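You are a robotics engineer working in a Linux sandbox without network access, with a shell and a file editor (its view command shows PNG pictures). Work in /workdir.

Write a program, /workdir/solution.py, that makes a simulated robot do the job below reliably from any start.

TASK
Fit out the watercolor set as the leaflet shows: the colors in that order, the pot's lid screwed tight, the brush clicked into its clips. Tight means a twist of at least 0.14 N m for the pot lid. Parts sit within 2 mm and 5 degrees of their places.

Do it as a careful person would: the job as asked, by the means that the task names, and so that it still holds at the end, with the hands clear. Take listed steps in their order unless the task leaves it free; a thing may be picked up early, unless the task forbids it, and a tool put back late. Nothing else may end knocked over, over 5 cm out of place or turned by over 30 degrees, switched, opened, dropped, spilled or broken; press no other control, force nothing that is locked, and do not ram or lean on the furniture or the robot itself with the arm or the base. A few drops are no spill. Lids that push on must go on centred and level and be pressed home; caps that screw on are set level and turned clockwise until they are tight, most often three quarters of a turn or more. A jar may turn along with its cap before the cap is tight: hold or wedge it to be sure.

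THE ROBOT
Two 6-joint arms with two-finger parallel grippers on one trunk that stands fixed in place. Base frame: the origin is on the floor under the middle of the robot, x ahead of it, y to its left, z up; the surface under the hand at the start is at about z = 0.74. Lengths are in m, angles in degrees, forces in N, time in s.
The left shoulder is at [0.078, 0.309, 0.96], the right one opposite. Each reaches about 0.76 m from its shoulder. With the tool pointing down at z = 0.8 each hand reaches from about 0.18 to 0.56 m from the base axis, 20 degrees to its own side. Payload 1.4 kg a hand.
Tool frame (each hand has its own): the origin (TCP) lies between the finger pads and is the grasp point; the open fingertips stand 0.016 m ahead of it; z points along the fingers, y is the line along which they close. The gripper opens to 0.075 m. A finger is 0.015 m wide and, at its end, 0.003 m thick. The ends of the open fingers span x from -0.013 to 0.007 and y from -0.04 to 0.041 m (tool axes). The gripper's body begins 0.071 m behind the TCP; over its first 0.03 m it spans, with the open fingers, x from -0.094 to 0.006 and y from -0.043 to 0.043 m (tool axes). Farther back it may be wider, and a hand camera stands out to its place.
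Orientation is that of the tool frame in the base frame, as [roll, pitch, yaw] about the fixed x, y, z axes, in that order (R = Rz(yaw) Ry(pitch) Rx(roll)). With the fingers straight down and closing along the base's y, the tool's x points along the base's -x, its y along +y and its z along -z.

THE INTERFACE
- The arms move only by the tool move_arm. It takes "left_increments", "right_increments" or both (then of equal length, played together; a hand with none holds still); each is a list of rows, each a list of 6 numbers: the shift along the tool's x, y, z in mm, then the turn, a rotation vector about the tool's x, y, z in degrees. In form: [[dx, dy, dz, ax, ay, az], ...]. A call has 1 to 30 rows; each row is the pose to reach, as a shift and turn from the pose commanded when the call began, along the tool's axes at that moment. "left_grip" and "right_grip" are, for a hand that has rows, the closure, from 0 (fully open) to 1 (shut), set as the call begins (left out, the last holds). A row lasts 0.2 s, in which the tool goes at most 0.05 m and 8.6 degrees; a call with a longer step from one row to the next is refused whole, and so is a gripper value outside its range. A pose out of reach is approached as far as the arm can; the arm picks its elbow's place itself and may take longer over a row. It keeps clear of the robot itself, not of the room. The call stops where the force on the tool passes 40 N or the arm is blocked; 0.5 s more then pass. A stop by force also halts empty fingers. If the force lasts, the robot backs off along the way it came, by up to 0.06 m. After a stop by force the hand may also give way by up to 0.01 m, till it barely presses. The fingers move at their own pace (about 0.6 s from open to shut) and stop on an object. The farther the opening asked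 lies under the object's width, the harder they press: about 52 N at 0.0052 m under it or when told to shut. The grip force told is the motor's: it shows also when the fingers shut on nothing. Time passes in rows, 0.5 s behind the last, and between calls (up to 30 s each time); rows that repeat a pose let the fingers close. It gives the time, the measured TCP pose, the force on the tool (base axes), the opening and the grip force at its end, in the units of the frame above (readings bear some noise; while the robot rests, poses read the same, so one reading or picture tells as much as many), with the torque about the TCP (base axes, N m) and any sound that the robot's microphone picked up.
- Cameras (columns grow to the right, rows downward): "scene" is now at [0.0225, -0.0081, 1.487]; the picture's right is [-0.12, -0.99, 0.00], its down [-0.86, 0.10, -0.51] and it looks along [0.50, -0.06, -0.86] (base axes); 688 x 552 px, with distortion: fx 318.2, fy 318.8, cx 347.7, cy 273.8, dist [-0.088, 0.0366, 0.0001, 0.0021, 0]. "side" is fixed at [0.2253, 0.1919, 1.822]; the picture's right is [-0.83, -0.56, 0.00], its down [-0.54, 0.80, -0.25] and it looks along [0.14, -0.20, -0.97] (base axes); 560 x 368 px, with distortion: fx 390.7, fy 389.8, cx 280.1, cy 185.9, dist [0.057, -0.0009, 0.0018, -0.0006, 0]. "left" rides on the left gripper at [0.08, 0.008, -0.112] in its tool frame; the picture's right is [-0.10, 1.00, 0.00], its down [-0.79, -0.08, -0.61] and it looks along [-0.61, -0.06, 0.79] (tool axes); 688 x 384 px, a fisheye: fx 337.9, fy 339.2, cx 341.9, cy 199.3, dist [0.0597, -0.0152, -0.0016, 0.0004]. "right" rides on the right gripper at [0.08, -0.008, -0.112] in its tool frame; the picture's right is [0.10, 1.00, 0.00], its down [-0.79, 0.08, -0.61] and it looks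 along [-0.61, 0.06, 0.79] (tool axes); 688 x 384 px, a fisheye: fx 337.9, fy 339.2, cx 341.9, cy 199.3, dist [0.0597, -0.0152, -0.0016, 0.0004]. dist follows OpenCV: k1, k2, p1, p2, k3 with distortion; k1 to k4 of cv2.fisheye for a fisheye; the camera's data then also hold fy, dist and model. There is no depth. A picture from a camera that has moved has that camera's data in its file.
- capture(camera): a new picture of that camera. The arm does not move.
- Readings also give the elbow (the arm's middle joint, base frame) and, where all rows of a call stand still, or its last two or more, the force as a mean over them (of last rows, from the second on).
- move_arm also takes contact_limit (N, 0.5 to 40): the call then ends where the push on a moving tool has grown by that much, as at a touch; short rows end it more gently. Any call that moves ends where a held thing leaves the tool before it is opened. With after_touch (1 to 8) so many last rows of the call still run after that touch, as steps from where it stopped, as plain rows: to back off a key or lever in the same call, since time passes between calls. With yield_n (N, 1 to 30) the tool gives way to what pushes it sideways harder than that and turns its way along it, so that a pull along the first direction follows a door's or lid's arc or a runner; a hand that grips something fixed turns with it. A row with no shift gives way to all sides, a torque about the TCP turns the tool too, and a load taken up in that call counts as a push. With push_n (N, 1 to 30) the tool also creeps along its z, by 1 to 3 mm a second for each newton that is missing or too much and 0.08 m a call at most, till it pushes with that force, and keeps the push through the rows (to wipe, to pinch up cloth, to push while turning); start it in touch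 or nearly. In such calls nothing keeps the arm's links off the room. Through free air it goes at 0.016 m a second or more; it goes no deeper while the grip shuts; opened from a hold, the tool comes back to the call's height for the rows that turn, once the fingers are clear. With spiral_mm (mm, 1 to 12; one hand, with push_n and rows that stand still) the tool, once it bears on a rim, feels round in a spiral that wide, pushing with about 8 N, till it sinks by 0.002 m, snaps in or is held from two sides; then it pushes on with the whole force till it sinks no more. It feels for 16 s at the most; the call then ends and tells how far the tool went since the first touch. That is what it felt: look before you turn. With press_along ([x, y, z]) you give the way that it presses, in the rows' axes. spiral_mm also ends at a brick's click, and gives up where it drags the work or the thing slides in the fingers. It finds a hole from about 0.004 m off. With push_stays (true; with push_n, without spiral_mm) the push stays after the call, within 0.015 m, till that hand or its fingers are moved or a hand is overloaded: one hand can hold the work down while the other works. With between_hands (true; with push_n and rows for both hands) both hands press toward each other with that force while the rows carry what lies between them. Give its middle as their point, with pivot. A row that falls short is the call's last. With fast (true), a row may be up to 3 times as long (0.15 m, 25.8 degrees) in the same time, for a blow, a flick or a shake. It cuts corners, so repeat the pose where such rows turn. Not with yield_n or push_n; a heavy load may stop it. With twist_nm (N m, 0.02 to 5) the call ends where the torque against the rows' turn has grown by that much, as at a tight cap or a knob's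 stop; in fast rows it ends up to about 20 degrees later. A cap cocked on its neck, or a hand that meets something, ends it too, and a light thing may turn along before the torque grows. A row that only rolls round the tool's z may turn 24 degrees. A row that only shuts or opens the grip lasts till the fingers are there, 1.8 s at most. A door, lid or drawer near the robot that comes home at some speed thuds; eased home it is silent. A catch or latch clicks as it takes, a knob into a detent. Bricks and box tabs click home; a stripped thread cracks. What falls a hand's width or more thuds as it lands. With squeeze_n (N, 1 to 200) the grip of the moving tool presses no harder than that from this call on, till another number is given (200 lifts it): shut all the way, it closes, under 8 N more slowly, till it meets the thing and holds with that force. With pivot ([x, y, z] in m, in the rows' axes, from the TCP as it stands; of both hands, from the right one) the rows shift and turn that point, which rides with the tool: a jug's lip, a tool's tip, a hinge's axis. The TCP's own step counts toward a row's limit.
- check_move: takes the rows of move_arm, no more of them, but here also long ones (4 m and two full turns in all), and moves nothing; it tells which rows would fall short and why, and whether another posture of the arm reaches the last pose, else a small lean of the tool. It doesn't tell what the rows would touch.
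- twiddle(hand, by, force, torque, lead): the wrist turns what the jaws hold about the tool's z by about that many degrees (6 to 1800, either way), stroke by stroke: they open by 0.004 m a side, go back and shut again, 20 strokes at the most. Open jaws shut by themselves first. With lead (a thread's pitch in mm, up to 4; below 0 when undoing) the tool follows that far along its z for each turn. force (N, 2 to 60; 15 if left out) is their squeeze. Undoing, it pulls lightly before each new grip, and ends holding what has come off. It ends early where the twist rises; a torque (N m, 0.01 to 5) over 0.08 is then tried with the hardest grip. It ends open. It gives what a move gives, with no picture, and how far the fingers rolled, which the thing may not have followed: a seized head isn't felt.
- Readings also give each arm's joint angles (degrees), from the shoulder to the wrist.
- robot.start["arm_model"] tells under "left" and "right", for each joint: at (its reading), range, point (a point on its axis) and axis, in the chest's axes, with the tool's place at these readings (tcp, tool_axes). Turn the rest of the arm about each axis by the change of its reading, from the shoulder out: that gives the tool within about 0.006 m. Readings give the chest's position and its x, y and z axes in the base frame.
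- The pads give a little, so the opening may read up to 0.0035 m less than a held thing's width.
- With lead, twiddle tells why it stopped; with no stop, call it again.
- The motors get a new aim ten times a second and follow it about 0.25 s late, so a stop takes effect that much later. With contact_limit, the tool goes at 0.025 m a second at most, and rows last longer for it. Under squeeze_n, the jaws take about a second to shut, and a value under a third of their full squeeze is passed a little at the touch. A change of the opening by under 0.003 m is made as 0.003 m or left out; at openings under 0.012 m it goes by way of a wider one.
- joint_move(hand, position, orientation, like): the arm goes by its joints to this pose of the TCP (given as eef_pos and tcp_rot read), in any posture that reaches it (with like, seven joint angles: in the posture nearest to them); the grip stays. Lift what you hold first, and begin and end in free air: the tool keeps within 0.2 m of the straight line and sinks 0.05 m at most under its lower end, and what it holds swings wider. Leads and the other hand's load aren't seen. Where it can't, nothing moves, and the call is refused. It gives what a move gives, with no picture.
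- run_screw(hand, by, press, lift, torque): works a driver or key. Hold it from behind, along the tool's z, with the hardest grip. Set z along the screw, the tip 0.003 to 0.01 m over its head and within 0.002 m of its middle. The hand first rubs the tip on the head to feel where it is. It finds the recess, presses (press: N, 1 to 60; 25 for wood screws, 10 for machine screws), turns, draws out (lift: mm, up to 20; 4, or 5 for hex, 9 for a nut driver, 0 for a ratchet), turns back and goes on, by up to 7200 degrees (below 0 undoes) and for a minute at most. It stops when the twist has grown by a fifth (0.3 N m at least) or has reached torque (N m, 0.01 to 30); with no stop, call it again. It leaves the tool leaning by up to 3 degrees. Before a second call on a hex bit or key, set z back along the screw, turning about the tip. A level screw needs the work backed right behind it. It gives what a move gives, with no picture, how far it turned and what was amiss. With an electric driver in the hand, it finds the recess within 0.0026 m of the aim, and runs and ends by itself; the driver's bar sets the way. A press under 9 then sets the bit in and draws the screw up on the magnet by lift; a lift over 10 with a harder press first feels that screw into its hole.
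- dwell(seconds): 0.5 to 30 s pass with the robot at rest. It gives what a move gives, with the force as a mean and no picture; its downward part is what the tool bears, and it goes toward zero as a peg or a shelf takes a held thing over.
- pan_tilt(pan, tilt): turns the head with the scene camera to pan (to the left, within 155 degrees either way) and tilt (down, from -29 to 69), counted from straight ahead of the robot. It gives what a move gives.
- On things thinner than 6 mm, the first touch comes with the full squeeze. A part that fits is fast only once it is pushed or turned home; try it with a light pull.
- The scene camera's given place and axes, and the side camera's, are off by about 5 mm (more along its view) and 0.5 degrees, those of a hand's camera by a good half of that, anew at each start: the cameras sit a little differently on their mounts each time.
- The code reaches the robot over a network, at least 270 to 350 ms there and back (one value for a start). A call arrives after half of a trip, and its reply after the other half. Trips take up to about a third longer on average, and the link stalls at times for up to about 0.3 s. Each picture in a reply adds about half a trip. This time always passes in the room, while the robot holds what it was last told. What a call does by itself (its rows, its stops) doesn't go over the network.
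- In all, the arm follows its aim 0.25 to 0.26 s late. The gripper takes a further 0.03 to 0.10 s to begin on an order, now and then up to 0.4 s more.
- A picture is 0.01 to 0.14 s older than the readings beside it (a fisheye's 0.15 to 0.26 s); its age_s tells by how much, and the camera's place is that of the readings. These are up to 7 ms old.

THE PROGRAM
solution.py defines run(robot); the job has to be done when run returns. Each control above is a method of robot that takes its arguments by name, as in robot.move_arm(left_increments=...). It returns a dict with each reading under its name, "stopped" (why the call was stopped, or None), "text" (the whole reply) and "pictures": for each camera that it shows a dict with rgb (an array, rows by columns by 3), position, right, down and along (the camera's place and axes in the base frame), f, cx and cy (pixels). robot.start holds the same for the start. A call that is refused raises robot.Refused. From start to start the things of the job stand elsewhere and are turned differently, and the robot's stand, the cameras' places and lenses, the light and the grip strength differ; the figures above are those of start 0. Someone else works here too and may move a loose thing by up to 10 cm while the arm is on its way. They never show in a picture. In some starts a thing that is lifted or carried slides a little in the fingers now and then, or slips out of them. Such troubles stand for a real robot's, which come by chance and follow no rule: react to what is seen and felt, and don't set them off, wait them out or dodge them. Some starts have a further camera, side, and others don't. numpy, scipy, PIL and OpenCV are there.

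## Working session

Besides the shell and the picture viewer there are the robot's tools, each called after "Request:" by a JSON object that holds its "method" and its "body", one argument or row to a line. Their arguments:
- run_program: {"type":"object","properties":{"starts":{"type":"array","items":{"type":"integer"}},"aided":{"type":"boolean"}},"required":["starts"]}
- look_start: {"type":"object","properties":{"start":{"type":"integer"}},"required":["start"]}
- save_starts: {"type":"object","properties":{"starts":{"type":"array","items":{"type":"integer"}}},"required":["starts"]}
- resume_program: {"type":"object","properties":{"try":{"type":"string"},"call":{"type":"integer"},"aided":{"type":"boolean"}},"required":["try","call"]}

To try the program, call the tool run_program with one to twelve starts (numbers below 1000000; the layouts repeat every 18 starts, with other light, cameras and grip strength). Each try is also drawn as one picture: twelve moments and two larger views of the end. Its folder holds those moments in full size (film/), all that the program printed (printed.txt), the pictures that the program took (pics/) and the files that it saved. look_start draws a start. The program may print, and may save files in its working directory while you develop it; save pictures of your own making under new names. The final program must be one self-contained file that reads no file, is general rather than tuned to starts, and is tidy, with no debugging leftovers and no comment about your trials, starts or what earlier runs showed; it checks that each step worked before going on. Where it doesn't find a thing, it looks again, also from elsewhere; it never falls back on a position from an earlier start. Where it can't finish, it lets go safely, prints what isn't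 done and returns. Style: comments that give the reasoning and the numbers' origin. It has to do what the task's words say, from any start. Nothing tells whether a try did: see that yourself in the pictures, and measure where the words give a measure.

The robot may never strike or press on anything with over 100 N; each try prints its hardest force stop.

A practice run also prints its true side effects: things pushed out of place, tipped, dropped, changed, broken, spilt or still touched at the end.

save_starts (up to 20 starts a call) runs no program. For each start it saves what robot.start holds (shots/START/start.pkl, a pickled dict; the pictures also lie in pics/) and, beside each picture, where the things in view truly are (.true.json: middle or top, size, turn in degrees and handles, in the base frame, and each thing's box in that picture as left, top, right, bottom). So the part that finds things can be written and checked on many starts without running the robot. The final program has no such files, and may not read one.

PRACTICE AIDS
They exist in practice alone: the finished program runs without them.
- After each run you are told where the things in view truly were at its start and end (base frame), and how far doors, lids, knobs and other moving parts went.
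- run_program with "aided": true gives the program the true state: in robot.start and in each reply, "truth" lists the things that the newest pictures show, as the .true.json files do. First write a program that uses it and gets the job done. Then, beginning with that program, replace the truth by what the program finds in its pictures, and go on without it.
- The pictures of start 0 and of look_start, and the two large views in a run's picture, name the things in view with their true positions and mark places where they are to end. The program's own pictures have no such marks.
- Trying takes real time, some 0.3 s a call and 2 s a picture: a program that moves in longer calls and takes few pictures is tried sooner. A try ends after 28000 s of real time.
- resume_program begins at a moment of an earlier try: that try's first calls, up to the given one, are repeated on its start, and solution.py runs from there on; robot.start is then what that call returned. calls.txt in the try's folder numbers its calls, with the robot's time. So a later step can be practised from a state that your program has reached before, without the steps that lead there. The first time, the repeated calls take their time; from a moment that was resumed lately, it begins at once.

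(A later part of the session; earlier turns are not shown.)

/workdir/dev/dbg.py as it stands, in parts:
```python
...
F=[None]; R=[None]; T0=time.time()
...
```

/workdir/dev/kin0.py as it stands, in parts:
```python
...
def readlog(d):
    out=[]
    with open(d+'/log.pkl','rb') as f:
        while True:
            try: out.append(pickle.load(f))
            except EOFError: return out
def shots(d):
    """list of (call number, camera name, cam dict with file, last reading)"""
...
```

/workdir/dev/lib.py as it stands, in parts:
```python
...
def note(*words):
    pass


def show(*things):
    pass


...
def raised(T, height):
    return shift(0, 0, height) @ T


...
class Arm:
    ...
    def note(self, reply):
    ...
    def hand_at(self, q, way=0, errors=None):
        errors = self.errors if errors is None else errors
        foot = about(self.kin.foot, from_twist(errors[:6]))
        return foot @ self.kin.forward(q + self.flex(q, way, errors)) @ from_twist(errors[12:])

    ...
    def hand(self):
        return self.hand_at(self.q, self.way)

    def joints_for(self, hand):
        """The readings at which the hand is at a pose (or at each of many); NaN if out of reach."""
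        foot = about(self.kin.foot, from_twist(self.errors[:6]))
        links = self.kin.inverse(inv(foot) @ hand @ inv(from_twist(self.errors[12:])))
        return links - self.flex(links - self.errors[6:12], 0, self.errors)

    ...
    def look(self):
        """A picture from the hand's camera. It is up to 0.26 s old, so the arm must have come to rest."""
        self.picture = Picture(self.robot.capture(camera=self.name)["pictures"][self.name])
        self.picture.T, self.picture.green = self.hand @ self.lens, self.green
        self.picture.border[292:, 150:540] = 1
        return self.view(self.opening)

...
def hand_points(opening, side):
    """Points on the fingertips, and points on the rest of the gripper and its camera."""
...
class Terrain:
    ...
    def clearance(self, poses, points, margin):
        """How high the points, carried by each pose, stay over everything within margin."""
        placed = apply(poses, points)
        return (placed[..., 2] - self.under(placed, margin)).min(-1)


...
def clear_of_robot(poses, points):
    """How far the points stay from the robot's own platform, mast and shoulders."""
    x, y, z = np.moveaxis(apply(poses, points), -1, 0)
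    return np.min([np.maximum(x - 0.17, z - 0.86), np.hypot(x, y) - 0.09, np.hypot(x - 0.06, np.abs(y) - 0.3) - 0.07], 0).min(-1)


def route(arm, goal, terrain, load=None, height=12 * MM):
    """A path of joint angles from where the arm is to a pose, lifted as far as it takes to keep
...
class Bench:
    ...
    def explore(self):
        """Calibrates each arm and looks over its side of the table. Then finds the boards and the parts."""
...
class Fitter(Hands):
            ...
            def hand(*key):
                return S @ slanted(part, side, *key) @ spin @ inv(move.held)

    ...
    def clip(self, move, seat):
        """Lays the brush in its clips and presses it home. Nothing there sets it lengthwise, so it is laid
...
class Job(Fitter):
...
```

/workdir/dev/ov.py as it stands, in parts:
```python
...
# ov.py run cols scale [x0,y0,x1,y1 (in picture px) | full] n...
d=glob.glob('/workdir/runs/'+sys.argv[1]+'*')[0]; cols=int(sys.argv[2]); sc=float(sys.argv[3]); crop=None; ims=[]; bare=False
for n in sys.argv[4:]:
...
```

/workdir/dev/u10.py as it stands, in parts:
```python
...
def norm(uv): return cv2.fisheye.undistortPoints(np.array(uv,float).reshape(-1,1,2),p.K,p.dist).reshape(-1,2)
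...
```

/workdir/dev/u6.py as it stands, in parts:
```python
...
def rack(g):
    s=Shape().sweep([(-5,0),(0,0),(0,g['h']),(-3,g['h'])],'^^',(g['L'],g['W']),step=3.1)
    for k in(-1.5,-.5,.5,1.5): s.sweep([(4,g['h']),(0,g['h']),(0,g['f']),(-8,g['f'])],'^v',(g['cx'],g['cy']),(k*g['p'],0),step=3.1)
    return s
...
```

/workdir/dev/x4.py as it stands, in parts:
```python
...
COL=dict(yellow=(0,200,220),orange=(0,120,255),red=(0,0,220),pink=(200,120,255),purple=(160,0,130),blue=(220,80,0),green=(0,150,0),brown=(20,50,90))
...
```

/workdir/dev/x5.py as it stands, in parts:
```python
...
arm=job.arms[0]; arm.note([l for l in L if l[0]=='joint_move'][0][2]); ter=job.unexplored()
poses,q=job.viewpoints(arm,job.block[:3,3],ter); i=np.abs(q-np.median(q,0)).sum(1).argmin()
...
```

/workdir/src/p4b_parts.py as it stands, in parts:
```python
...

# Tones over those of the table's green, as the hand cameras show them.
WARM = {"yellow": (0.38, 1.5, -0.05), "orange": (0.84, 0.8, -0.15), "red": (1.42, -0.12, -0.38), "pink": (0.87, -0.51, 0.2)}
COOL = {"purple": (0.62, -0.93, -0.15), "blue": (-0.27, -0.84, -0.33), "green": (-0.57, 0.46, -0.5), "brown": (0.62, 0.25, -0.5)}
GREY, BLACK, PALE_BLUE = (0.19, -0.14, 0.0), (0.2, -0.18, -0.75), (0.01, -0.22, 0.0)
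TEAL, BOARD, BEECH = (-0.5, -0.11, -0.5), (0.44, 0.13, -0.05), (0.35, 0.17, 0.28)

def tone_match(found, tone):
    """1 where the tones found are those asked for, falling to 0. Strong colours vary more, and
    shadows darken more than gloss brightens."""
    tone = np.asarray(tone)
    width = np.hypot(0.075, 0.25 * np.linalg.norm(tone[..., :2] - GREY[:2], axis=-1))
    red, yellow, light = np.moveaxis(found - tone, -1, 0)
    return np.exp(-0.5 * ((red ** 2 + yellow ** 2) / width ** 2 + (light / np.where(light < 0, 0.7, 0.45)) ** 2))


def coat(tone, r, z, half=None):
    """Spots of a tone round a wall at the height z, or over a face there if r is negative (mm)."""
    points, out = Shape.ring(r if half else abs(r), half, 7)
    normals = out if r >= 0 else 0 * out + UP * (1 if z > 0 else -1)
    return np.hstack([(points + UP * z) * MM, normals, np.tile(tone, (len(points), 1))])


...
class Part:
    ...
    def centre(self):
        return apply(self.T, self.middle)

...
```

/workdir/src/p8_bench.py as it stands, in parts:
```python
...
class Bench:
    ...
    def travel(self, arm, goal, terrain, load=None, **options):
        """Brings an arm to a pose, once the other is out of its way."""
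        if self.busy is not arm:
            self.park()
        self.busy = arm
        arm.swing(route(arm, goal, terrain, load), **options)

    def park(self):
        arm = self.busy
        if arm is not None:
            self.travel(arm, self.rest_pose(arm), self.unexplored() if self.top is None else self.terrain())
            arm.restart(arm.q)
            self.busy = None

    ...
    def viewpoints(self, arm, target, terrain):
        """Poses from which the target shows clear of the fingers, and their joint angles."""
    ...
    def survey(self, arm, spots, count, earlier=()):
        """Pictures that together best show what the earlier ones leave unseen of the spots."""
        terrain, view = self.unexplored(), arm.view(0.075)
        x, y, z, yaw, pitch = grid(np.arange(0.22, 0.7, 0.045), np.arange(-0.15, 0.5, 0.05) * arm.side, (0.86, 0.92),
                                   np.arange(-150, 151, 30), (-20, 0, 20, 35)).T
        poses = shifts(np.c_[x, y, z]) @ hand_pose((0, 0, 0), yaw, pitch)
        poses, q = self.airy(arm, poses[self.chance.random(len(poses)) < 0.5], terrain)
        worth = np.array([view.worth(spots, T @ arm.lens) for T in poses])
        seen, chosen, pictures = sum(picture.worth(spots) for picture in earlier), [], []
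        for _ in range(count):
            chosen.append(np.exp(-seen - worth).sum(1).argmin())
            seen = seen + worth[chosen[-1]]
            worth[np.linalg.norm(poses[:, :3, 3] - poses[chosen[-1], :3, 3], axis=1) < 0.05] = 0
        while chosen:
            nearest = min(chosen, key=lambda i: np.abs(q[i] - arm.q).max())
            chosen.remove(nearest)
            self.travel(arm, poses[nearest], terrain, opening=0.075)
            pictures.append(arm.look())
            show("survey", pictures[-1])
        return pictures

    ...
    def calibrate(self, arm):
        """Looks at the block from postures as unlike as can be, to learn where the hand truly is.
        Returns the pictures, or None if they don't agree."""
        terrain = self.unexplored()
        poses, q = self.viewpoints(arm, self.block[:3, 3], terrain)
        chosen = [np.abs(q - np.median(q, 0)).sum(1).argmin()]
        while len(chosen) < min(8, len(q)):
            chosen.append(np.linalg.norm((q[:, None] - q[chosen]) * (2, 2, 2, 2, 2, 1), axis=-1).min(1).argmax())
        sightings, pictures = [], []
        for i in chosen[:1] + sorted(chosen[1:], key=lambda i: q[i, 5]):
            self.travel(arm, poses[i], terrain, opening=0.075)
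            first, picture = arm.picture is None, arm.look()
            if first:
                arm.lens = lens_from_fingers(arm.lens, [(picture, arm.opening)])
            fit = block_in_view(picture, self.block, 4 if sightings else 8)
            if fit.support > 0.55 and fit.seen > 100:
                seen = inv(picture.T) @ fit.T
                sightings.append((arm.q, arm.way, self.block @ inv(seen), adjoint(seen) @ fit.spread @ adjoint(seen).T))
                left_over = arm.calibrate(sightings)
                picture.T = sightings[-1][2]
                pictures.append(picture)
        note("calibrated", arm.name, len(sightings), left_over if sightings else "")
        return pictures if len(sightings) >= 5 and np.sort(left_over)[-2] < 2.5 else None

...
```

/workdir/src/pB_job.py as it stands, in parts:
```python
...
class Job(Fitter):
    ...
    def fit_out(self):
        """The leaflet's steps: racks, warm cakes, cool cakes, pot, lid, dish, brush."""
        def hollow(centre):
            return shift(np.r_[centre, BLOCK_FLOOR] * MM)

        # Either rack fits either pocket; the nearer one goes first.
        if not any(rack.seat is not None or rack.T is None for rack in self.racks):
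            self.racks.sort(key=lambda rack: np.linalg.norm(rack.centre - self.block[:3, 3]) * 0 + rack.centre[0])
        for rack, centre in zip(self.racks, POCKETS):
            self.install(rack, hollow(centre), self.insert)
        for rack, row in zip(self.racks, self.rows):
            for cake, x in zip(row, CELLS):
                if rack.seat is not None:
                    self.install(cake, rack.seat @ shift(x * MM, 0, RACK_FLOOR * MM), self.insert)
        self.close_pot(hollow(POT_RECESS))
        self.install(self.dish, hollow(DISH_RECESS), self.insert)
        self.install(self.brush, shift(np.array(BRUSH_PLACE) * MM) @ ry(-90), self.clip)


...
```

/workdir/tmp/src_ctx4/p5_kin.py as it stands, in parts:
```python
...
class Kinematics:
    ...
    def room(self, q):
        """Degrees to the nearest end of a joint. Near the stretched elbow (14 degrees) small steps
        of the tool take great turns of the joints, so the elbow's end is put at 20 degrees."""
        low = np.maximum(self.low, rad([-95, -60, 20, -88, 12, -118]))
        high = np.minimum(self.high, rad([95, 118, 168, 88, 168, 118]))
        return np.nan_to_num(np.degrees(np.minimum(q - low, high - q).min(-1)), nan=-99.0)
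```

```bash
cd /workdir/dev && python - <<'E'
s=open('x5.py').read().split("print(poses[i]*1e3")[0]
s+='''
arm.note([l for l in L if l[0]=='move_arm'][0][2])
chosen=[i]
while len(chosen)<8: chosen.append(np.linalg.norm((q[:, None] - q[chosen]) * (2, 2, 2, 2, 2, 1), axis=-1).min(1).argmax())
pts=np.vstack(hand_points(.075,1))
for j in sorted(chosen[1:], key=lambda i: q[i, 5]):
    try: route(arm,poses[j],ter); print('ok',np.degrees(q[j]))
    except Trouble as t:
        print('T',np.degrees(q[j]),poses[j][:3,3]*1e3, arm.kin.room(q[j]))
        for h in (0,.015,.03,.05,.1): print(h,arm.kin.room(arm.joints_for(raised(poses[j],h))))
        acr=arm.q+np.linspace(0,1,12)[:,None]*(q[j]-arm.q); P_=arm.hand_at(acr); print(ter.clearance(P_,pts,.008)*1e3,clear_of_robot(P_,pts)*1e3)
'''
open('x5.py','w').write(s)
E
OMP_NUM_THREADS=1 python x5.py 2>&1 | tail -50; cat ../src/p5_kin.py
```

```text
ok [  29.7   59.    46.5   79.9   70.2 -106.3]
ok [  49.7   44.1   74.9   57.9  104.3 -100.7]
ok [  9.1  28.6 101.4  42.4  50.2 -78.2]
ok [ 30.8  -4.  146.7  -2.5  80.6 -10.7]
ok [ 57.   15.4 111.3  35.4 114.4  53.4]
ok [ 28.   40.3  72.6  63.5  74.9 103.4]
ok [ 56.8  54.7  52.9  78.9 118.9 103.5]
# ----------------------------------------------------------------------------
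# Kinematics: a turning base, three parallel hinges, a wrist yaw and a roll
# ----------------------------------------------------------------------------

class Kinematics:
    """The arm as its motors reckon it. Angles are radians; arrays of poses or angles are fine."""

    MIDDLE = rad([0, 0, 90, 0, 90, 0])      # upper arm upright, forearm and tool straight ahead

    def __init__(self, model, chest):
        moving = [0, 1, 3, 4, 5, 6]         # the third joint of the readings is a dummy
        at = rad(np.array(model["at"])[moving])
        self.low, self.high = rad(np.array(model["range"])[moving]).T
        points, axes = np.array(model["point"])[moving] + chest, unit(np.array(model["axis"])[moving])
        # Carry the joints to the middle posture, where the links' measures can be read off.
        T = np.eye(4)
        for i in range(6):
            point, axis = points[i].copy(), axes[i].copy()
            points[i], axes[i] = apply(T, point), T[:3, :3] @ axis
            T = T @ about(point, from_twist(np.r_[0, 0, 0, axis * (self.MIDDLE[i] - at[i])]))
        tcp = apply(T, np.array(model["tcp"]) + chest)
        self.sign = np.sign([axes[0, 2], axes[1, 1], axes[2, 1], axes[3, 1], axes[4, 2], axes[5, 0]])
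        self.foot = np.array([points[0, 0], points[1:5, 1].mean(), points[1, 2]])
        self.shoulder = points[1, 0] - points[0, 0]
        self.upper = points[2, 2] - points[1, 2]
        self.fore = (points[3] - points[2]) * [1, 0, 1]
        self.wrist = points[4, 0] - points[3, 0]
        self.tool = shift(tcp[0] - points[4, 0], 0, tcp[2] - points[5, 2]) @ ry(90)

    def frames(self, q):
        """The frames of the six joints, then of the tool."""
        a = np.moveaxis((np.asarray(q) - self.MIDDLE) * self.sign, -1, 0)
        links = (self.foot, (self.shoulder, 0, 0), (0, 0, self.upper), self.fore, (self.wrist, 0, 0), (0, 0, 0))
        T, out = np.eye(4), []
        for link, axis, angle in zip(links, (2, 1, 1, 1, 2, 0), a):
            T = T @ shift(link) @ turn(axis, angle)
            out.append(T)
        return out + [T @ self.tool]

    def forward(self, q):
        return self.frames(q)[-1]

    def jacobian(self, q):
        F = self.frames(q)
        axes = np.array([T[:3, axis] for T, axis in zip(F, (2, 1, 1, 1, 2, 0))]) * self.sign[:, None]
        levers = F[-1][:3, 3] - np.array([T[:3, 3] for T in F[:6]])
        return np.vstack([np.cross(axes, levers).T, axes.T])

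    def inverse(self, T):
        """Joint angles with the elbow up; NaN where the pose is out of reach."""
        W = T @ inv(self.tool)
        w = W[..., :3, 3] - self.foot
        base = np.arctan2(w[..., 1], w[..., 0])
        R = turn(2, -base) @ W
        pitch = np.arctan2(-R[..., 2, 0], R[..., 0, 0])
        yaw = np.arcsin(np.clip(R[..., 1, 0], -1, 1))
        R = turn(2, -yaw) @ turn(1, -pitch) @ R
        roll = np.arctan2(R[..., 2, 1], R[..., 1, 1])
        x = np.hypot(w[..., 0], w[..., 1]) - self.shoulder - self.wrist * np.cos(pitch)
        z = w[..., 2] + self.wrist * np.sin(pitch)
        fore, crank = np.linalg.norm(self.fore), np.arctan2(self.fore[0], self.fore[2])
        cosine = (x * x + z * z - self.upper ** 2 - fore ** 2) / (2 * self.upper * fore)
        bend = np.arccos(np.where(np.abs(cosine) <= 1, cosine, np.nan))
        lift = np.arctan2(x, z) - np.arctan2(fore * np.sin(bend), self.upper + fore * np.cos(bend))
        elbow = bend - crank
        return np.stack([base, lift, elbow, pitch - lift - elbow, yaw, roll], -1) * self.sign + self.MIDDLE

    def room(self, q):
        """Degrees to the nearest end of a joint. Near the stretched elbow (14 degrees) small steps
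        of the tool take great turns of the joints, so the elbow's end is put at 20 degrees."""
        low = np.maximum(self.low, rad([-95, -60, 20, -88, 12, -118]))
        high = np.minimum(self.high, rad([95, 118, 168, 88, 168, 118]))
        return np.nan_to_num(np.degrees(np.minimum(q - low, high - q).min(-1)), nan=-99.0)
```

```bash
cd /workdir/dev && grep -n "class Log" -A32 kin0.py; ls ../runs/020_start5/pics
```

```text
39:class Log:
40-    def __init__(s,robot):
41-        s.r=robot; s.start=robot.start; s.Refused=robot.Refused; s.f=open('log.pkl','wb'); s.n=0
42-        pickle.dump(('start',{},robot.start),s.f); s.f.flush()
43-    def __getattr__(s,name):
44-        def f(**kw):
45-            s.n+=1
46-            r=getattr(s.r,name)(**kw)
47-            s.last=r; s.clock=r.get("clock",getattr(s,"__dict__").get("clock")); rr=dict(r); rr['pictures']={k:{a:b for a,b in v.items() if a!='rgb'} for k,v in r['pictures'].items()}; rr['n']=s.n
48-            pickle.dump((name,kw,rr),s.f); s.f.flush()
49-            return r
50-        return f
51-def readlog(d):
52-    out=[]
53-    with open(d+'/log.pkl','rb') as f:
54-        while True:
55-            try: out.append(pickle.load(f))
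56-            except EOFError: return out
57-def shots(d):
58-    """list of (call number, camera name, cam dict with file, last reading)"""
59-    import glob
60-    fs=sorted([f for f in glob.glob(d+'/pics/*.png') if not os.path.basename(f).startswith('000_')],key=lambda f:int(os.path.basename(f).split('_')[0]))
61-    L=readlog(d); out=[]; last=L[0][2]; i=0
62-    for name,kw,r in L[1:]:
63-        if name=='capture':
64-            c=dict(r['pictures'][kw['camera']]); c['file']=fs[i]; i+=1
65-            assert kw['camera'] in c['file']
66-            out.append((r['n'],kw['camera'],c,last,r.get('truth')))
67-        elif 'clock' in r: last=r
68-    return out
000_left.json
000_left.png
000_right.json
000_right.png
000_scene.json
000_scene.png
000_side.json
000_side.png
004_scene.json
004_scene.png
007_left.json
007_left.png
```

```bash
cd /workdir/dev && cat >> dbg.py <<'E'
class Done(BaseException): pass
class Replay:
    """plays a run's log back, for offline debugging"""
    class Refused(Exception): pass
    def __init__(s,run):
        import kin0
        from PIL import Image
        s.d='/workdir/runs/'+run; s.L=kin0.readlog(s.d); s.start=s.L[0][2]; s.files={n:c['file'] for n,_,c,_,_ in kin0.shots(s.d)}; s.i=0; s.n=0; s.last={}
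        s.first=s.L[1][2]['n']-1
    def __getattr__(s,name):
        def f(**kw):
            from PIL import Image
            s.i+=1
            if s.i>=len(s.L): raise Done()
            nm,_,r=s.L[s.i]; s.n=r['n']
            if nm!=name: print('replay parts at',s.n,nm,name); raise Done()
            if name=='capture': r['pictures'][kw['camera']]['rgb']=np.array(Image.open(s.files[r['n']]))
            s.last=r
            return r
        return f
def replay(run):
    import sys
    F[0]=sys.stdout; R[0]=Replay(run); lib.show=lambda *a:None; lib.mark=lambda *a:None
    return R[0]
E
cat > x5.py <<'E'
from dbg import *
job=Job(replay('020_start5'))
old=lib.route
def rt(arm,goal,ter,*a,**k):
    try: return old(arm,goal,ter,*a,**k)
    except Trouble:
        print(arm.errors/arm.DOUBT,np.degrees(arm.q),np.degrees(arm.joints_for(goal)),arm.hand[:3,3]*1e3,goal[:3,3]*1e3)
        pts=np.vstack(hand_points(.075,1)); print(ter.clearance(np.array([arm.hand,goal]),pts,.008)*1e3)
        for h in (0,.015,.03,.05,.1): print(h,arm.kin.room(arm.joints_for(raised(goal,h))),arm.kin.room(arm.joints_for(raised(arm.hand,h))))
        acr=arm.q+np.linspace(0,1,12)[:,None]*(arm.joints_for(goal)-arm.q); P_=arm.hand_at(acr); print(ter.clearance(P_,pts,.008)*1e3,clear_of_robot(P_,pts)*1e3)
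        raise
lib.route=rt
job.explore()
E
OMP_NUM_THREADS=1 python x5.py 2>&1 | tail -30 | cut -c1-400
```

```text
[-1.5  1.1 -0.4 -0.1 -2.  -0.1  0.1  1.4 -0.1 -0.8  0.  -1.  -2.3  0.  -1.6 -0.  -0.1  0.1] [37.7 40.9 77.6 51.4 88.3 -7. ] [  29.3    nan    nan    nan    nan -104. ] [391.7  41.  852.8] [475.4  45.  842.7]
[35.2 25.4]
0 -99.0 36.62357503958103
0.015 -99.0 33.70483869080536
0.03 -99.0 30.69157477656356
0.05 -99.0 26.50915266172329
0.1 -99.0 14.917978538000146
[nan nan nan nan nan nan nan nan nan nan nan nan] [nan nan nan nan nan nan nan nan nan nan nan nan]
Traceback (most recent call last):
  File "/workdir/dev/x5.py", line 13, in <module>
    job.explore()
    ~~~~~~~~~~~^^
  File "/workdir/dev/lib.py", line 1678, in explore
    own = self.calibrate(arm)
  File "/workdir/dev/lib.py", line 1657, in calibrate
    self.travel(arm, poses[i], terrain, opening=0.075)
    ~~~~~~~~~~~^^^^^^^^^^^^^^^^^^^^^^^^^^^^^^^^^^^^^^^
  File "/workdir/dev/lib.py", line 1542, in travel
    arm.swing(route(arm, goal, terrain, load), **options)
              ~~~~~^^^^^^^^^^^^^^^^^^^^^^^^^^
  File "/workdir/dev/x5.py", line 5, in rt
    try: return old(arm,goal,ter,*a,**k)
                ~~~^^^^^^^^^^^^^^^^^^^^^
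  File "/workdir/dev/lib.py", line 1372, in route
    raise Trouble("the %s arm has no way there" % arm.name)
lib.Trouble: the left arm has no way there
```

```bash
cd /workdir/dev && cat >> x4.py <<'E'
np.set_printoptions(precision=2)
for k in COL:
    t=np.array([b for a,b in data if a==k]); s=np.hypot(t[:,0],t[:,1]); t=t[np.argsort(s)]+(GREY[0],GREY[1],0); n=len(t)
    print(k,n,*[np.median(t[int(a*n):int(b*n)+1],0) for a,b in((0,.1),(.2,.35),(.45,.55),(.65,.8),(.9,1))])
E
OMP_NUM_THREADS=1 python x4.py
```

```text
yellow 17 [0.34 0.6  0.38] [0.37 0.94 0.23] [0.38 1.06 0.29] [0.37 1.31 0.1 ] [ 0.39  1.54 -0.07]
orange 15 [ 0.83  0.53 -0.22] [ 0.85  0.68 -0.09] [ 0.86  0.88 -0.16] [ 0.9   1.04 -0.92] [ 0.91  1.37 -0.65]
red 17 [ 0.89 -0.16  0.09] [ 0.98 -0.16  0.03] [ 1.07 -0.16  0.05] [ 1.38 -0.16 -0.26] [ 1.55 -0.14 -0.52]
pink 14 [ 0.77 -0.43  0.34] [ 0.85 -0.49  0.22] [ 0.87 -0.49  0.25] [ 0.9  -0.51  0.22] [ 0.92 -0.52  0.25]
purple 8 [ 0.53 -0.78 -0.11] [ 0.59 -0.87 -0.19] [ 0.64 -0.95 -0.19] [ 0.66 -0.97 -0.27] [ 0.72 -1.06 -0.29]
blue 17 [ 0.01 -0.6   0.03] [-0.09 -0.72 -0.14] [-0.14 -0.76 -0.22] [-0.18 -0.8  -0.2 ] [-0.35 -0.87 -0.26]
green 24 [-0.16  0.14  0.03] [-0.25  0.19 -0.05] [-0.35  0.29 -0.18] [-0.61  0.48 -0.64] [-0.81  0.62 -0.86]
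brown 11 [ 0.43 -0.02 -0.09] [ 0.53  0.06 -0.31] [ 0.56  0.09 -0.26] [ 0.62  0.25 -0.36] [ 0.68  0.35 -0.79]
```

```bash
cd /workdir && python - <<'E'
import re
def sub(f,a,b):
    s=open('src/'+f).read(); assert s.count(a)==1,(f,a,s.count(a)); open('src/'+f,'w').write(s.replace(a,b))
s=open('src/p4b_parts.py').read()
a=s.index('# Tones over those'); b=s.index('GREY, BLACK')
s=s[:a]+'''# Tones over those of the table's green, as the hand cameras show them. Gloss makes a cake paler and
# shade makes it deeper, so each cake has the two ends of its range.
WARM = {"yellow": (0.34, 0.6, 0.38, 0.39, 1.55, -0.07), "orange": (0.83, 0.55, 0.0, 0.91, 1.37, -0.5),
        "red": (0.9, -0.16, 0.1, 1.55, -0.14, -0.5), "pink": (0.75, -0.42, 0.34, 0.92, -0.52, 0.2)}
COOL = {"purple": (0.5, -0.73, -0.05, 0.72, -1.06, -0.3), "blue": (0.01, -0.6, 0.03, -0.35, -0.87, -0.3),
        "green": (-0.2, 0.16, 0.0, -0.8, 0.62, -0.8), "brown": (0.48, 0.02, -0.2, 0.68, 0.35, -0.7)}
'''+s[b:]
a=s.index('def tone_match'); b=s.index('def coat')
s=s[:a]+'''def tone_match(found, tone):
    """1 where the tones found are the tone asked for, or in its range, falling to 0. Strong colours
    vary more, and shadows darken more than gloss brightens."""
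    pale, deep = np.asarray(tone)[..., :3], np.asarray(tone)[..., -3:]
    share = ((found - pale) * (deep - pale))[..., :2].sum(-1) / (((deep - pale)[..., :2] ** 2).sum(-1) + 1e-9)
    width = np.hypot(0.075, 0.25 * np.linalg.norm(pale[..., :2] - GREY[:2], axis=-1))
    red, yellow, light = np.moveaxis(found - pale - np.clip(share, 0, 1)[..., None] * (deep - pale), -1, 0)
    return np.exp(-0.5 * ((red ** 2 + yellow ** 2) / width ** 2 + (light / np.where(light < 0, 0.7, 0.45)) ** 2))


'''+s[b:]
s=s.replace("np.tile(tone, (len(points), 1))","np.resize(tone, (len(points), 6))")
open('src/p4b_parts.py','w').write(s)
sub('p8_bench.py','''        poses, q = self.viewpoints(arm, self.block[:3, 3], terrain)
        chosen = [np.abs(q - np.median(q, 0)).sum(1).argmin()]
        while len(chosen) < min(8, len(q)):
            chosen.append(np.linalg.norm((q[:, None] - q[chosen]) * (2, 2, 2, 2, 2, 1), axis=-1).min(1).argmax())
        sightings, pictures = [], []
        for i in chosen[:1] + sorted(chosen[1:], key=lambda i: q[i, 5]):
            self.travel(arm, poses[i], terrain, opening=0.075)
''','''        tried, sightings, pictures = [], [], []
        for _ in range(8):
            poses, q = self.viewpoints(arm, self.block[:3, 3], terrain)
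            if tried:
                i = np.linalg.norm((q[:, None] - tried) * (2, 2, 2, 2, 2, 1), axis=-1).min(1).argmax()
            else:
                i = np.abs(q - np.median(q, 0)).sum(1).argmin()
            tried.append(q[i])
            if not self.reaches(arm, poses[i], terrain):
                continue
''')
sub('p8_bench.py','''            self.travel(arm, poses[nearest], terrain, opening=0.075)
            pictures.append(arm.look())
            show("survey", pictures[-1])
''','''            if self.reaches(arm, poses[nearest], terrain):
                pictures.append(arm.look())
                show("survey", pictures[-1])
''')
sub('p8_bench.py','''    def park(self):''','''    def reaches(self, arm, viewpoint, terrain):
        """Goes to one of several viewpoints, if there is a way to it."""
        try:
            self.travel(arm, viewpoint, terrain, opening=0.075)
        except Trouble:
            if arm.astray:
                raise
            return False
        return True

    def park(self):''')
sub('pB_job.py','''        # Either rack fits either pocket; the nearer one goes first.
        if not any(rack.seat is not None or rack.T is None for rack in self.racks):
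            self.racks.sort(key=lambda rack: np.linalg.norm(rack.centre - self.block[:3, 3]) * 0 + rack.centre[0])
''','''        # Either rack fits either pocket.
''')
E
cat > tmp/sub.py <<'E'
def sub(f,a,b):
    s=open('/workdir/src/'+f).read(); assert s.count(a)==1,(f,a,s.count(a)); open('/workdir/src/'+f,'w').write(s.replace(a,b))
def swap(f,start,end,new):
    s=open('/workdir/src/'+f).read(); a=s.index(start); b=s.index(end,a) if end else len(s); open('/workdir/src/'+f,'w').write(s[:a]+new+s[b:])
E
python build.py; cat src/p3_models.py | sed -n 1,81p
```

```text
2245 lines
# ----------------------------------------------------------------------------
# The things of the job and the gripper, as measured in the hand cameras' pictures (mm)
# ----------------------------------------------------------------------------

POCKETS = ((-37.8, 43.9), (-37.8, -16.1))
POT_RECESS, DISH_RECESS = (66.0, 43.9), (66.0, -20.0)
CELLS = (-37.4, -12.5, 12.5, 37.4)
CLIPS = ((-28.0, -64.0), (36.0, -64.0))
BRUSH_PLACE = (10.0, -64.0, 27.0)   # the middle of its handle; the leaflet shows the bristles toward -x
BLOCK_TOP, BLOCK_FLOOR, RACK_FLOOR = 16.5, 12.3, 8.3
LID_SET, LID_DOWN, PITCH = 40.5, 35.5, 3.0      # the lid's edge over the pot's foot, and the thread's pitch


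def block_shape():
    clips = [box((x - 4, x + 4), (y - 8.3, y + 8.3), (BLOCK_TOP, 29.5)) for x, y in CLIPS]
    shape = Shape(box((-105, 105), (-80, 80), (0, BLOCK_TOP)), *clips)
    shape.screens = clips
    shape.sweep([(-9, 1.5), (0, 1.5), (0, BLOCK_TOP), (-9, BLOCK_TOP)], "^^", (105, 80), step=4)
    hollow = np.array([(9, BLOCK_TOP), (0, BLOCK_TOP), (0, BLOCK_FLOOR), (-9, BLOCK_FLOOR)])
    for centre in POCKETS:
        shape.sweep(hollow, "^v", (53.7, 19.75), centre, step=4)
    shape.sweep(hollow + (19.8, 0), "^v", None, POT_RECESS, step=4)
    return shape.sweep(hollow + (21.9, 0), "^v", None, DISH_RECESS, step=4)


def rack_shape():
    shape = Shape(box((-53, 53), (-19, 19), (0, 13)))
    shape.sweep([(-5, 0.4), (0, 0.4), (0, 12.9), (-3, 12.9)], "^^", (52.6, 18.8), step=3)
    for x in CELLS:
        shape.sweep([(4, 12.9), (0, 12.9), (0, RACK_FLOOR), (-8, RACK_FLOOR)], "^v", (10.65, 15.9), (x, 0), step=3)
    return shape


# The edges are bevelled, so they show about 0.5 mm inside the solids.
BLOCK, RACK = block_shape(), rack_shape()
CAKE = Shape(box((-9.5, 9.5), (-15, 15), (0, 14))).sweep(
    [(-5, 0.5), (0, 0.5), (0, 8), (-0.66, 13.3), (-8, 13.3)], "^v^", (9.45, 14.85), step=2)
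CAKE_CORE = box((-6, 6), (-15, 15), (0, 14))        # what is in the way of fingers that go between cakes
POT = Shape(drum((19, 0), (19, 46))).sweep(
    [(0, 0), (17.6, 0), (19.05, 2), (19.05, 35), (17.5, 36), (17.5, 45.8), (14.25, 45.8), (14.25, 4)], "~~..^^")
LID = Shape(drum((21.5, 0), (21.5, 13))).sweep([(10, 0.5), (21.5, 0.5), (21.2, 12.4), (0, 12.4)], "^^")
# The jar is the pot with its lid screwed down.
JAR = Shape(drum((19, 0), (19, LID_DOWN)), drum((21.5, LID_DOWN), (21.5, LID_DOWN + 13)))
JAR.sweep([(0, 0), (17.6, 0), (19.05, 2), (19.05, LID_DOWN - 3)], "~~")
JAR.sweep(np.array([(10, 0.5), (21.5, 0.5), (21.2, 12.4), (0, 12.4)]) + (0, LID_DOWN), "^^")
JAR.screens = [drum((17, 2), (17, LID_DOWN)), drum((19.5, LID_DOWN + 2), (19.5, LID_DOWN + 11))]
DISH = Shape(drum((21, 0), (24, 19))).sweep(
    [(10, 0.7), (20.5, 0.7), (22.6, 13.7), (24, 18.1), (22.25, 18.1), (18.1, 3.1), (0, 3.1)], "^.^^v")
# The brush's z runs along it, from the middle of the handle toward the bristles.
BRUSH = Shape(drum((5, -50), (5, 50), (3.5, 80), (1, 89))).sweep(
    [(0, -50.3), (3, -50.3), (5, -47), (5, 50), (3.4, 69), (3.6, 74), (0.5, 89), (0, 89)], "~~vv..", step=1.8)

# A finger's sections in the hand's frame: z, x of its back, thickness. Its front is at x = 7.
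FINGER = np.array([(15.85, -4.2, 2.75), (0, -18.1, 5.6), (-10.84, -24.6, 7.5), (-25, -34, 13.4), (-62, -80, 26)])


def finger_solids(side):
    def section(z, back, thickness):
        return [(x, side * y, z) for x in (7, back) for y in (0, thickness)]

    return [Solid(np.array(section(*a) + section(*b)) * MM) for a, b in zip(FINGER[[0, 2]], FINGER[[2, 4]])]


FINGER_SOLIDS = {side: finger_solids(side) for side in (-1, 1)}


def finger_shape(opening):
    """The outlines of both fingers near their tips, as the hand's camera sees them."""
    shape = Shape()
    for side in (-1, 1):
        z, back, thickness = FINGER[:4].T
        lines = [np.c_[0 * z + 7, side * (opening / MM / 2 + thickness), z]]
        if opening > 0.05:
            lines.append(np.c_[back, 0 * z + side * opening / MM / 2, z])
        for line in lines:
            for a, b in zip(line, line[1:]):
                points = a + np.linspace(0.12, 0.88, 8)[:, None] * (b - a)
                shape.edge(points * MM, unit(b - a), [UP, UP], [-UP, -UP], 1)
        tip = np.tile((7, side * (opening / MM / 2 + 0.7), z[0]), (3, 1))
        shape.edge(tip * MM, (0, 1, 0), [UP, UP], [-UP, -UP], 1)
    return shape
```

Request:
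{"method": "run_program", "body": {
  "starts": [3,8,11,5],
  "aided": true
}}

```text
start 3: the program ran to its end; ended at 4362 s after 2221 calls; force stops 0; side effects: pal brush is still touched; picture: runs/021_start3/film.png
truly, at the start (base frame, m): paint set block middle [0.461, -0.051, 0.755], turned 102.0 degrees; pan rack middle [0.468, 0.209, 0.754], turned 93.0 degrees; pan rack middle [0.587, 0.284, 0.753], turned 167.0 degrees; watercolor cake middle [0.409, 0.179, 0.755], turned -92.0 degrees; watercolor cake middle [0.645, 0.104, 0.747], turned 122.0 degrees; watercolor cake middle [0.411, 0.262, 0.755], turned 163.0 degrees; watercolor cake middle [0.264, 0.158, 0.747], turned -133.0 degrees; watercolor cake middle [0.314, 0.042, 0.747], turned -175.0 degrees; watercolor cake middle [0.312, -0.031, 0.747], turned 90.0 degrees; watercolor cake middle [0.418, 0.334, 0.747], turned 135.0 degrees; watercolor cake middle [0.32, -0.14, 0.747], turned -140.0 degrees; water pot middle [0.619, -0.183, 0.763], turned -123.0 degrees; mixing dish middle [0.435, -0.326, 0.757], turned 178.0 degrees; pot lid middle [0.298, -0.393, 0.746], turned -165.0 degrees; travel brush middle [0.375, -0.285, 0.761], turned -90.0 degrees; pan board middle [0.442, 0.206, 0.744], turned -89.0 degrees
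truly, at the end (base frame, m): paint set block middle [0.46, -0.05, 0.755], turned 102.0 degrees; pan rack middle [0.483, -0.084, 0.759], turned 102.0 degrees; pan rack middle [0.424, -0.096, 0.759], turned 102.0 degrees; watercolor cake middle [0.409, 0.179, 0.755], turned -92.0 degrees; watercolor cake middle [0.632, 0.089, 0.747], turned 133.0 degrees; watercolor cake middle [0.421, -0.083, 0.768], turned 101.0 degrees; watercolor cake middle [0.264, 0.158, 0.747], turned -133.0 degrees; watercolor cake middle [0.49, -0.121, 0.768], turned 102.0 degrees; watercolor cake middle [0.486, -0.097, 0.77], turned -78.0 degrees; watercolor cake middle [0.48, -0.072, 0.768], turned 102.0 degrees; watercolor cake middle [0.355, -0.102, 0.747], turned -86.0 degrees; water pot middle [0.304, -0.002, 0.763], turned -164.0 degrees; mixing dish middle [0.467, 0.019, 0.762], turned -140.0 degrees; pot lid middle [0.304, -0.002, 0.782], turned -92.0 degrees; travel brush middle [0.523, -0.048, 0.781], turned 102.0 degrees; pan board middle [0.442, 0.206, 0.744], turned -89.0 degrees

start 8: the program ran to its end; ended at 315 s after 139 calls; force stops 0; side effects: pal orange is still touched; picture: runs/021_start8/film.png
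truly, at the start (base frame, m): paint set block middle [0.432, -0.013, 0.755], turned -97.0 degrees; pan rack middle [0.44, 0.253, 0.754], turned -90.0 degrees; pan rack middle [0.566, -0.163, 0.746], turned -1.0 degrees; watercolor cake middle [0.392, 0.227, 0.755], turned -175.0 degrees; watercolor cake middle [0.623, 0.168, 0.747], turned 50.0 degrees; watercolor cake middle [0.366, 0.279, 0.755], turned -87.0 degrees; watercolor cake middle [0.229, 0.232, 0.747], turned 68.0 degrees; watercolor cake middle [0.235, -0.108, 0.747], turned -132.0 degrees; watercolor cake middle [0.292, -0.014, 0.747], turned -108.0 degrees; watercolor cake middle [0.393, 0.359, 0.755], turned 6.0 degrees; watercolor cake middle [0.307, 0.237, 0.755], turned -176.0 degrees; water pot middle [0.579, -0.265, 0.763], turned -91.0 degrees; mixing dish middle [0.351, -0.242, 0.757], turned -143.0 degrees; pot lid middle [0.532, -0.393, 0.746], turned -3.0 degrees; travel brush middle [0.3, -0.273, 0.761], turned -87.0 degrees; pan board middle [0.4, 0.253, 0.744], turned -90.0 degrees
truly, at the end (base frame, m): paint set block middle [0.432, -0.013, 0.755], turned -97.0 degrees; pan rack middle [0.48, 0.02, 0.759], turned -97.0 degrees; pan rack middle [0.42, 0.026, 0.759], turned 83.0 degrees; watercolor cake middle [0.392, 0.227, 0.755], turned -175.0 degrees; watercolor cake middle [0.618, 0.172, 0.754], turned 50.0 degrees; watercolor cake middle [0.366, 0.279, 0.755], turned -87.0 degrees; watercolor cake middle [0.229, 0.232, 0.747], turned 68.0 degrees; watercolor cake middle [0.235, -0.108, 0.747], turned -132.0 degrees; watercolor cake middle [0.292, -0.014, 0.747], turned -108.0 degrees; watercolor cake middle [0.393, 0.359, 0.755], turned 6.0 degrees; watercolor cake middle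 [0.307, 0.237, 0.755], turned -176.0 degrees; water pot middle [0.579, -0.265, 0.763], turned -91.0 degrees; mixing dish middle [0.351, -0.242, 0.757], turned -143.0 degrees; pot lid middle [0.532, -0.393, 0.746], turned -3.0 degrees; travel brush middle [0.3, -0.273, 0.761], turned -87.0 degrees; leaflet middle [0.76, 0.005, 0.873], turned -90.0 degrees

start 11: the program ran to its end; ended at 2378 s after 1143 calls; force stops 0; side effects: none; picture: runs/021_start11/film.png
truly, at the start (base frame, m): paint set block middle [0.37, -0.006, 0.755], turned -78.0 degrees; pan rack middle [0.38, 0.286, 0.754], turned 77.0 degrees; pan rack middle [0.345, 0.159, 0.754], turned 175.0 degrees; watercolor cake middle [0.316, 0.227, 0.755], turned -93.0 degrees; watercolor cake middle [0.254, 0.408, 0.747], turned -27.0 degrees; watercolor cake middle [0.316, 0.279, 0.755], turned -87.0 degrees; watercolor cake middle [0.22, 0.072, 0.747], turned -50.0 degrees; watercolor cake middle [0.534, 0.2, 0.747], turned -104.0 degrees; watercolor cake middle [0.242, 0.303, 0.755], turned 53.0 degrees; watercolor cake middle [0.319, 0.368, 0.753], turned -172.0 degrees; watercolor cake middle [0.204, -0.059, 0.747], turned 108.0 degrees; water pot middle [0.526, 0.122, 0.763], turned 97.0 degrees; mixing dish middle [0.331, -0.214, 0.757], turned -85.0 degrees; pot lid middle [0.435, -0.35, 0.754], turned -27.0 degrees; travel brush middle [0.282, -0.266, 0.761], turned -82.0 degrees; pan board middle [0.35, 0.253, 0.744], turned -90.0 degrees
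truly, at the end (base frame, m): paint set block middle [0.4, 0.0, 0.755], turned -77.0 degrees; pan rack middle [0.434, 0.046, 0.759], turned 103.0 degrees; pan rack middle [0.345, 0.159, 0.754], turned 174.0 degrees; watercolor cake middle [0.316, 0.227, 0.755], turned -93.0 degrees; watercolor cake middle [0.3, -0.012, 0.747], turned -134.0 degrees; watercolor cake middle [0.289, 0.043, 0.747], turned -168.0 degrees; watercolor cake middle [0.22, 0.072, 0.747], turned -50.0 degrees; watercolor cake middle [0.534, 0.2, 0.747], turned -104.0 degrees; watercolor cake middle [0.242, 0.303, 0.755], turned 53.0 degrees; watercolor cake middle [0.319, 0.368, 0.753], turned -172.0 degrees; watercolor cake middle [0.204, -0.059, 0.747], turned 108.0 degrees; water pot middle [0.458, -0.054, 0.776], turned 75.0 degrees; mixing dish middle [0.395, -0.069, 0.762], turned -68.0 degrees; pot lid middle [0.518, -0.125, 0.746], turned 58.0 degrees; travel brush middle [0.335, -0.005, 0.769], turned -77.0 degrees; yellow t-shirt middle [0.372, -0.523, 0.762], its own corners (two of the hem, then the upper outer ends) [[0.321, -0.53, 0.745], [0.34, -0.521, 0.742], [0.41, -0.58, 0.741], [0.288, -0.445, 0.741]], the middle of its top edge [0.42, -0.479, 0.742], 22% lying open

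start 5: the program ran to its end; ended at 1322 s after 698 calls; force stops 0; side effects: none; picture: runs/021_start5/film.png
truly, at the start (base frame, m): paint set block middle [0.448, -0.007, 0.755], turned -176.0 degrees; pan rack middle [0.49, 0.253, 0.754], turned -90.0 degrees; pan rack middle [0.628, 0.024, 0.746], turned 96.0 degrees; watercolor cake middle [0.43, 0.213, 0.755], turned 70.0 degrees; watercolor cake middle [0.477, 0.133, 0.752], turned -16.0 degrees; watercolor cake middle [0.422, 0.29, 0.755], turned -16.0 degrees; watercolor cake middle [0.554, 0.279, 0.755], turned -79.0 degrees; watercolor cake middle [0.546, 0.368, 0.753], turned -162.0 degrees; watercolor cake middle [0.563, 0.147, 0.755], turned 140.0 degrees; watercolor cake middle [0.465, 0.358, 0.755], turned 159.0 degrees; watercolor cake middle [0.284, 0.209, 0.747], turned -18.0 degrees; water pot middle [0.637, -0.113, 0.763], turned 171.0 degrees; mixing dish middle [0.422, -0.301, 0.757], turned 53.0 degrees; pot lid middle [0.726, -0.241, 0.746], turned 120.0 degrees; travel brush middle [0.351, -0.24, 0.761], turned -88.0 degrees; yellow t-shirt middle [0.472, -0.523, 0.762], its own corners (two of the hem, then the upper outer ends) [[0.421, -0.53, 0.745], [0.44, -0.521, 0.742], [0.51, -0.58, 0.741], [0.388, -0.445, 0.741]], the middle of its top edge [0.52, -0.479, 0.742], 22% lying open
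truly, at the end (base frame, m): paint set block middle [0.448, -0.007, 0.755], turned -176.0 degrees; pan rack middle [0.485, 0.011, 0.759], turned -176.0 degrees; pan rack middle [0.488, -0.049, 0.759], turned 4.0 degrees; watercolor cake middle [0.43, 0.213, 0.755], turned 70.0 degrees; watercolor cake middle [0.501, -0.048, 0.768], turned 4.0 degrees; watercolor cake middle [0.476, -0.05, 0.768], turned 4.0 degrees; watercolor cake middle [0.561, 0.278, 0.755], turned -84.0 degrees; watercolor cake middle [0.523, 0.014, 0.768], turned -176.0 degrees; watercolor cake middle [0.498, 0.012, 0.768], turned -176.0 degrees; watercolor cake middle [0.473, 0.01, 0.768], turned -176.0 degrees; watercolor cake middle [0.447, 0.008, 0.768], turned -176.0 degrees; water pot middle [0.385, -0.056, 0.776], turned 94.0 degrees; mixing dish middle [0.42, -0.301, 0.757], turned 53.0 degrees; pot lid middle [0.733, -0.241, 0.746], turned 117.0 degrees; travel brush middle [0.348, -0.241, 0.761], turned -88.0 degrees; brush and pot board middle [0.423, -0.248, 0.751], turned -88.0 degrees
```

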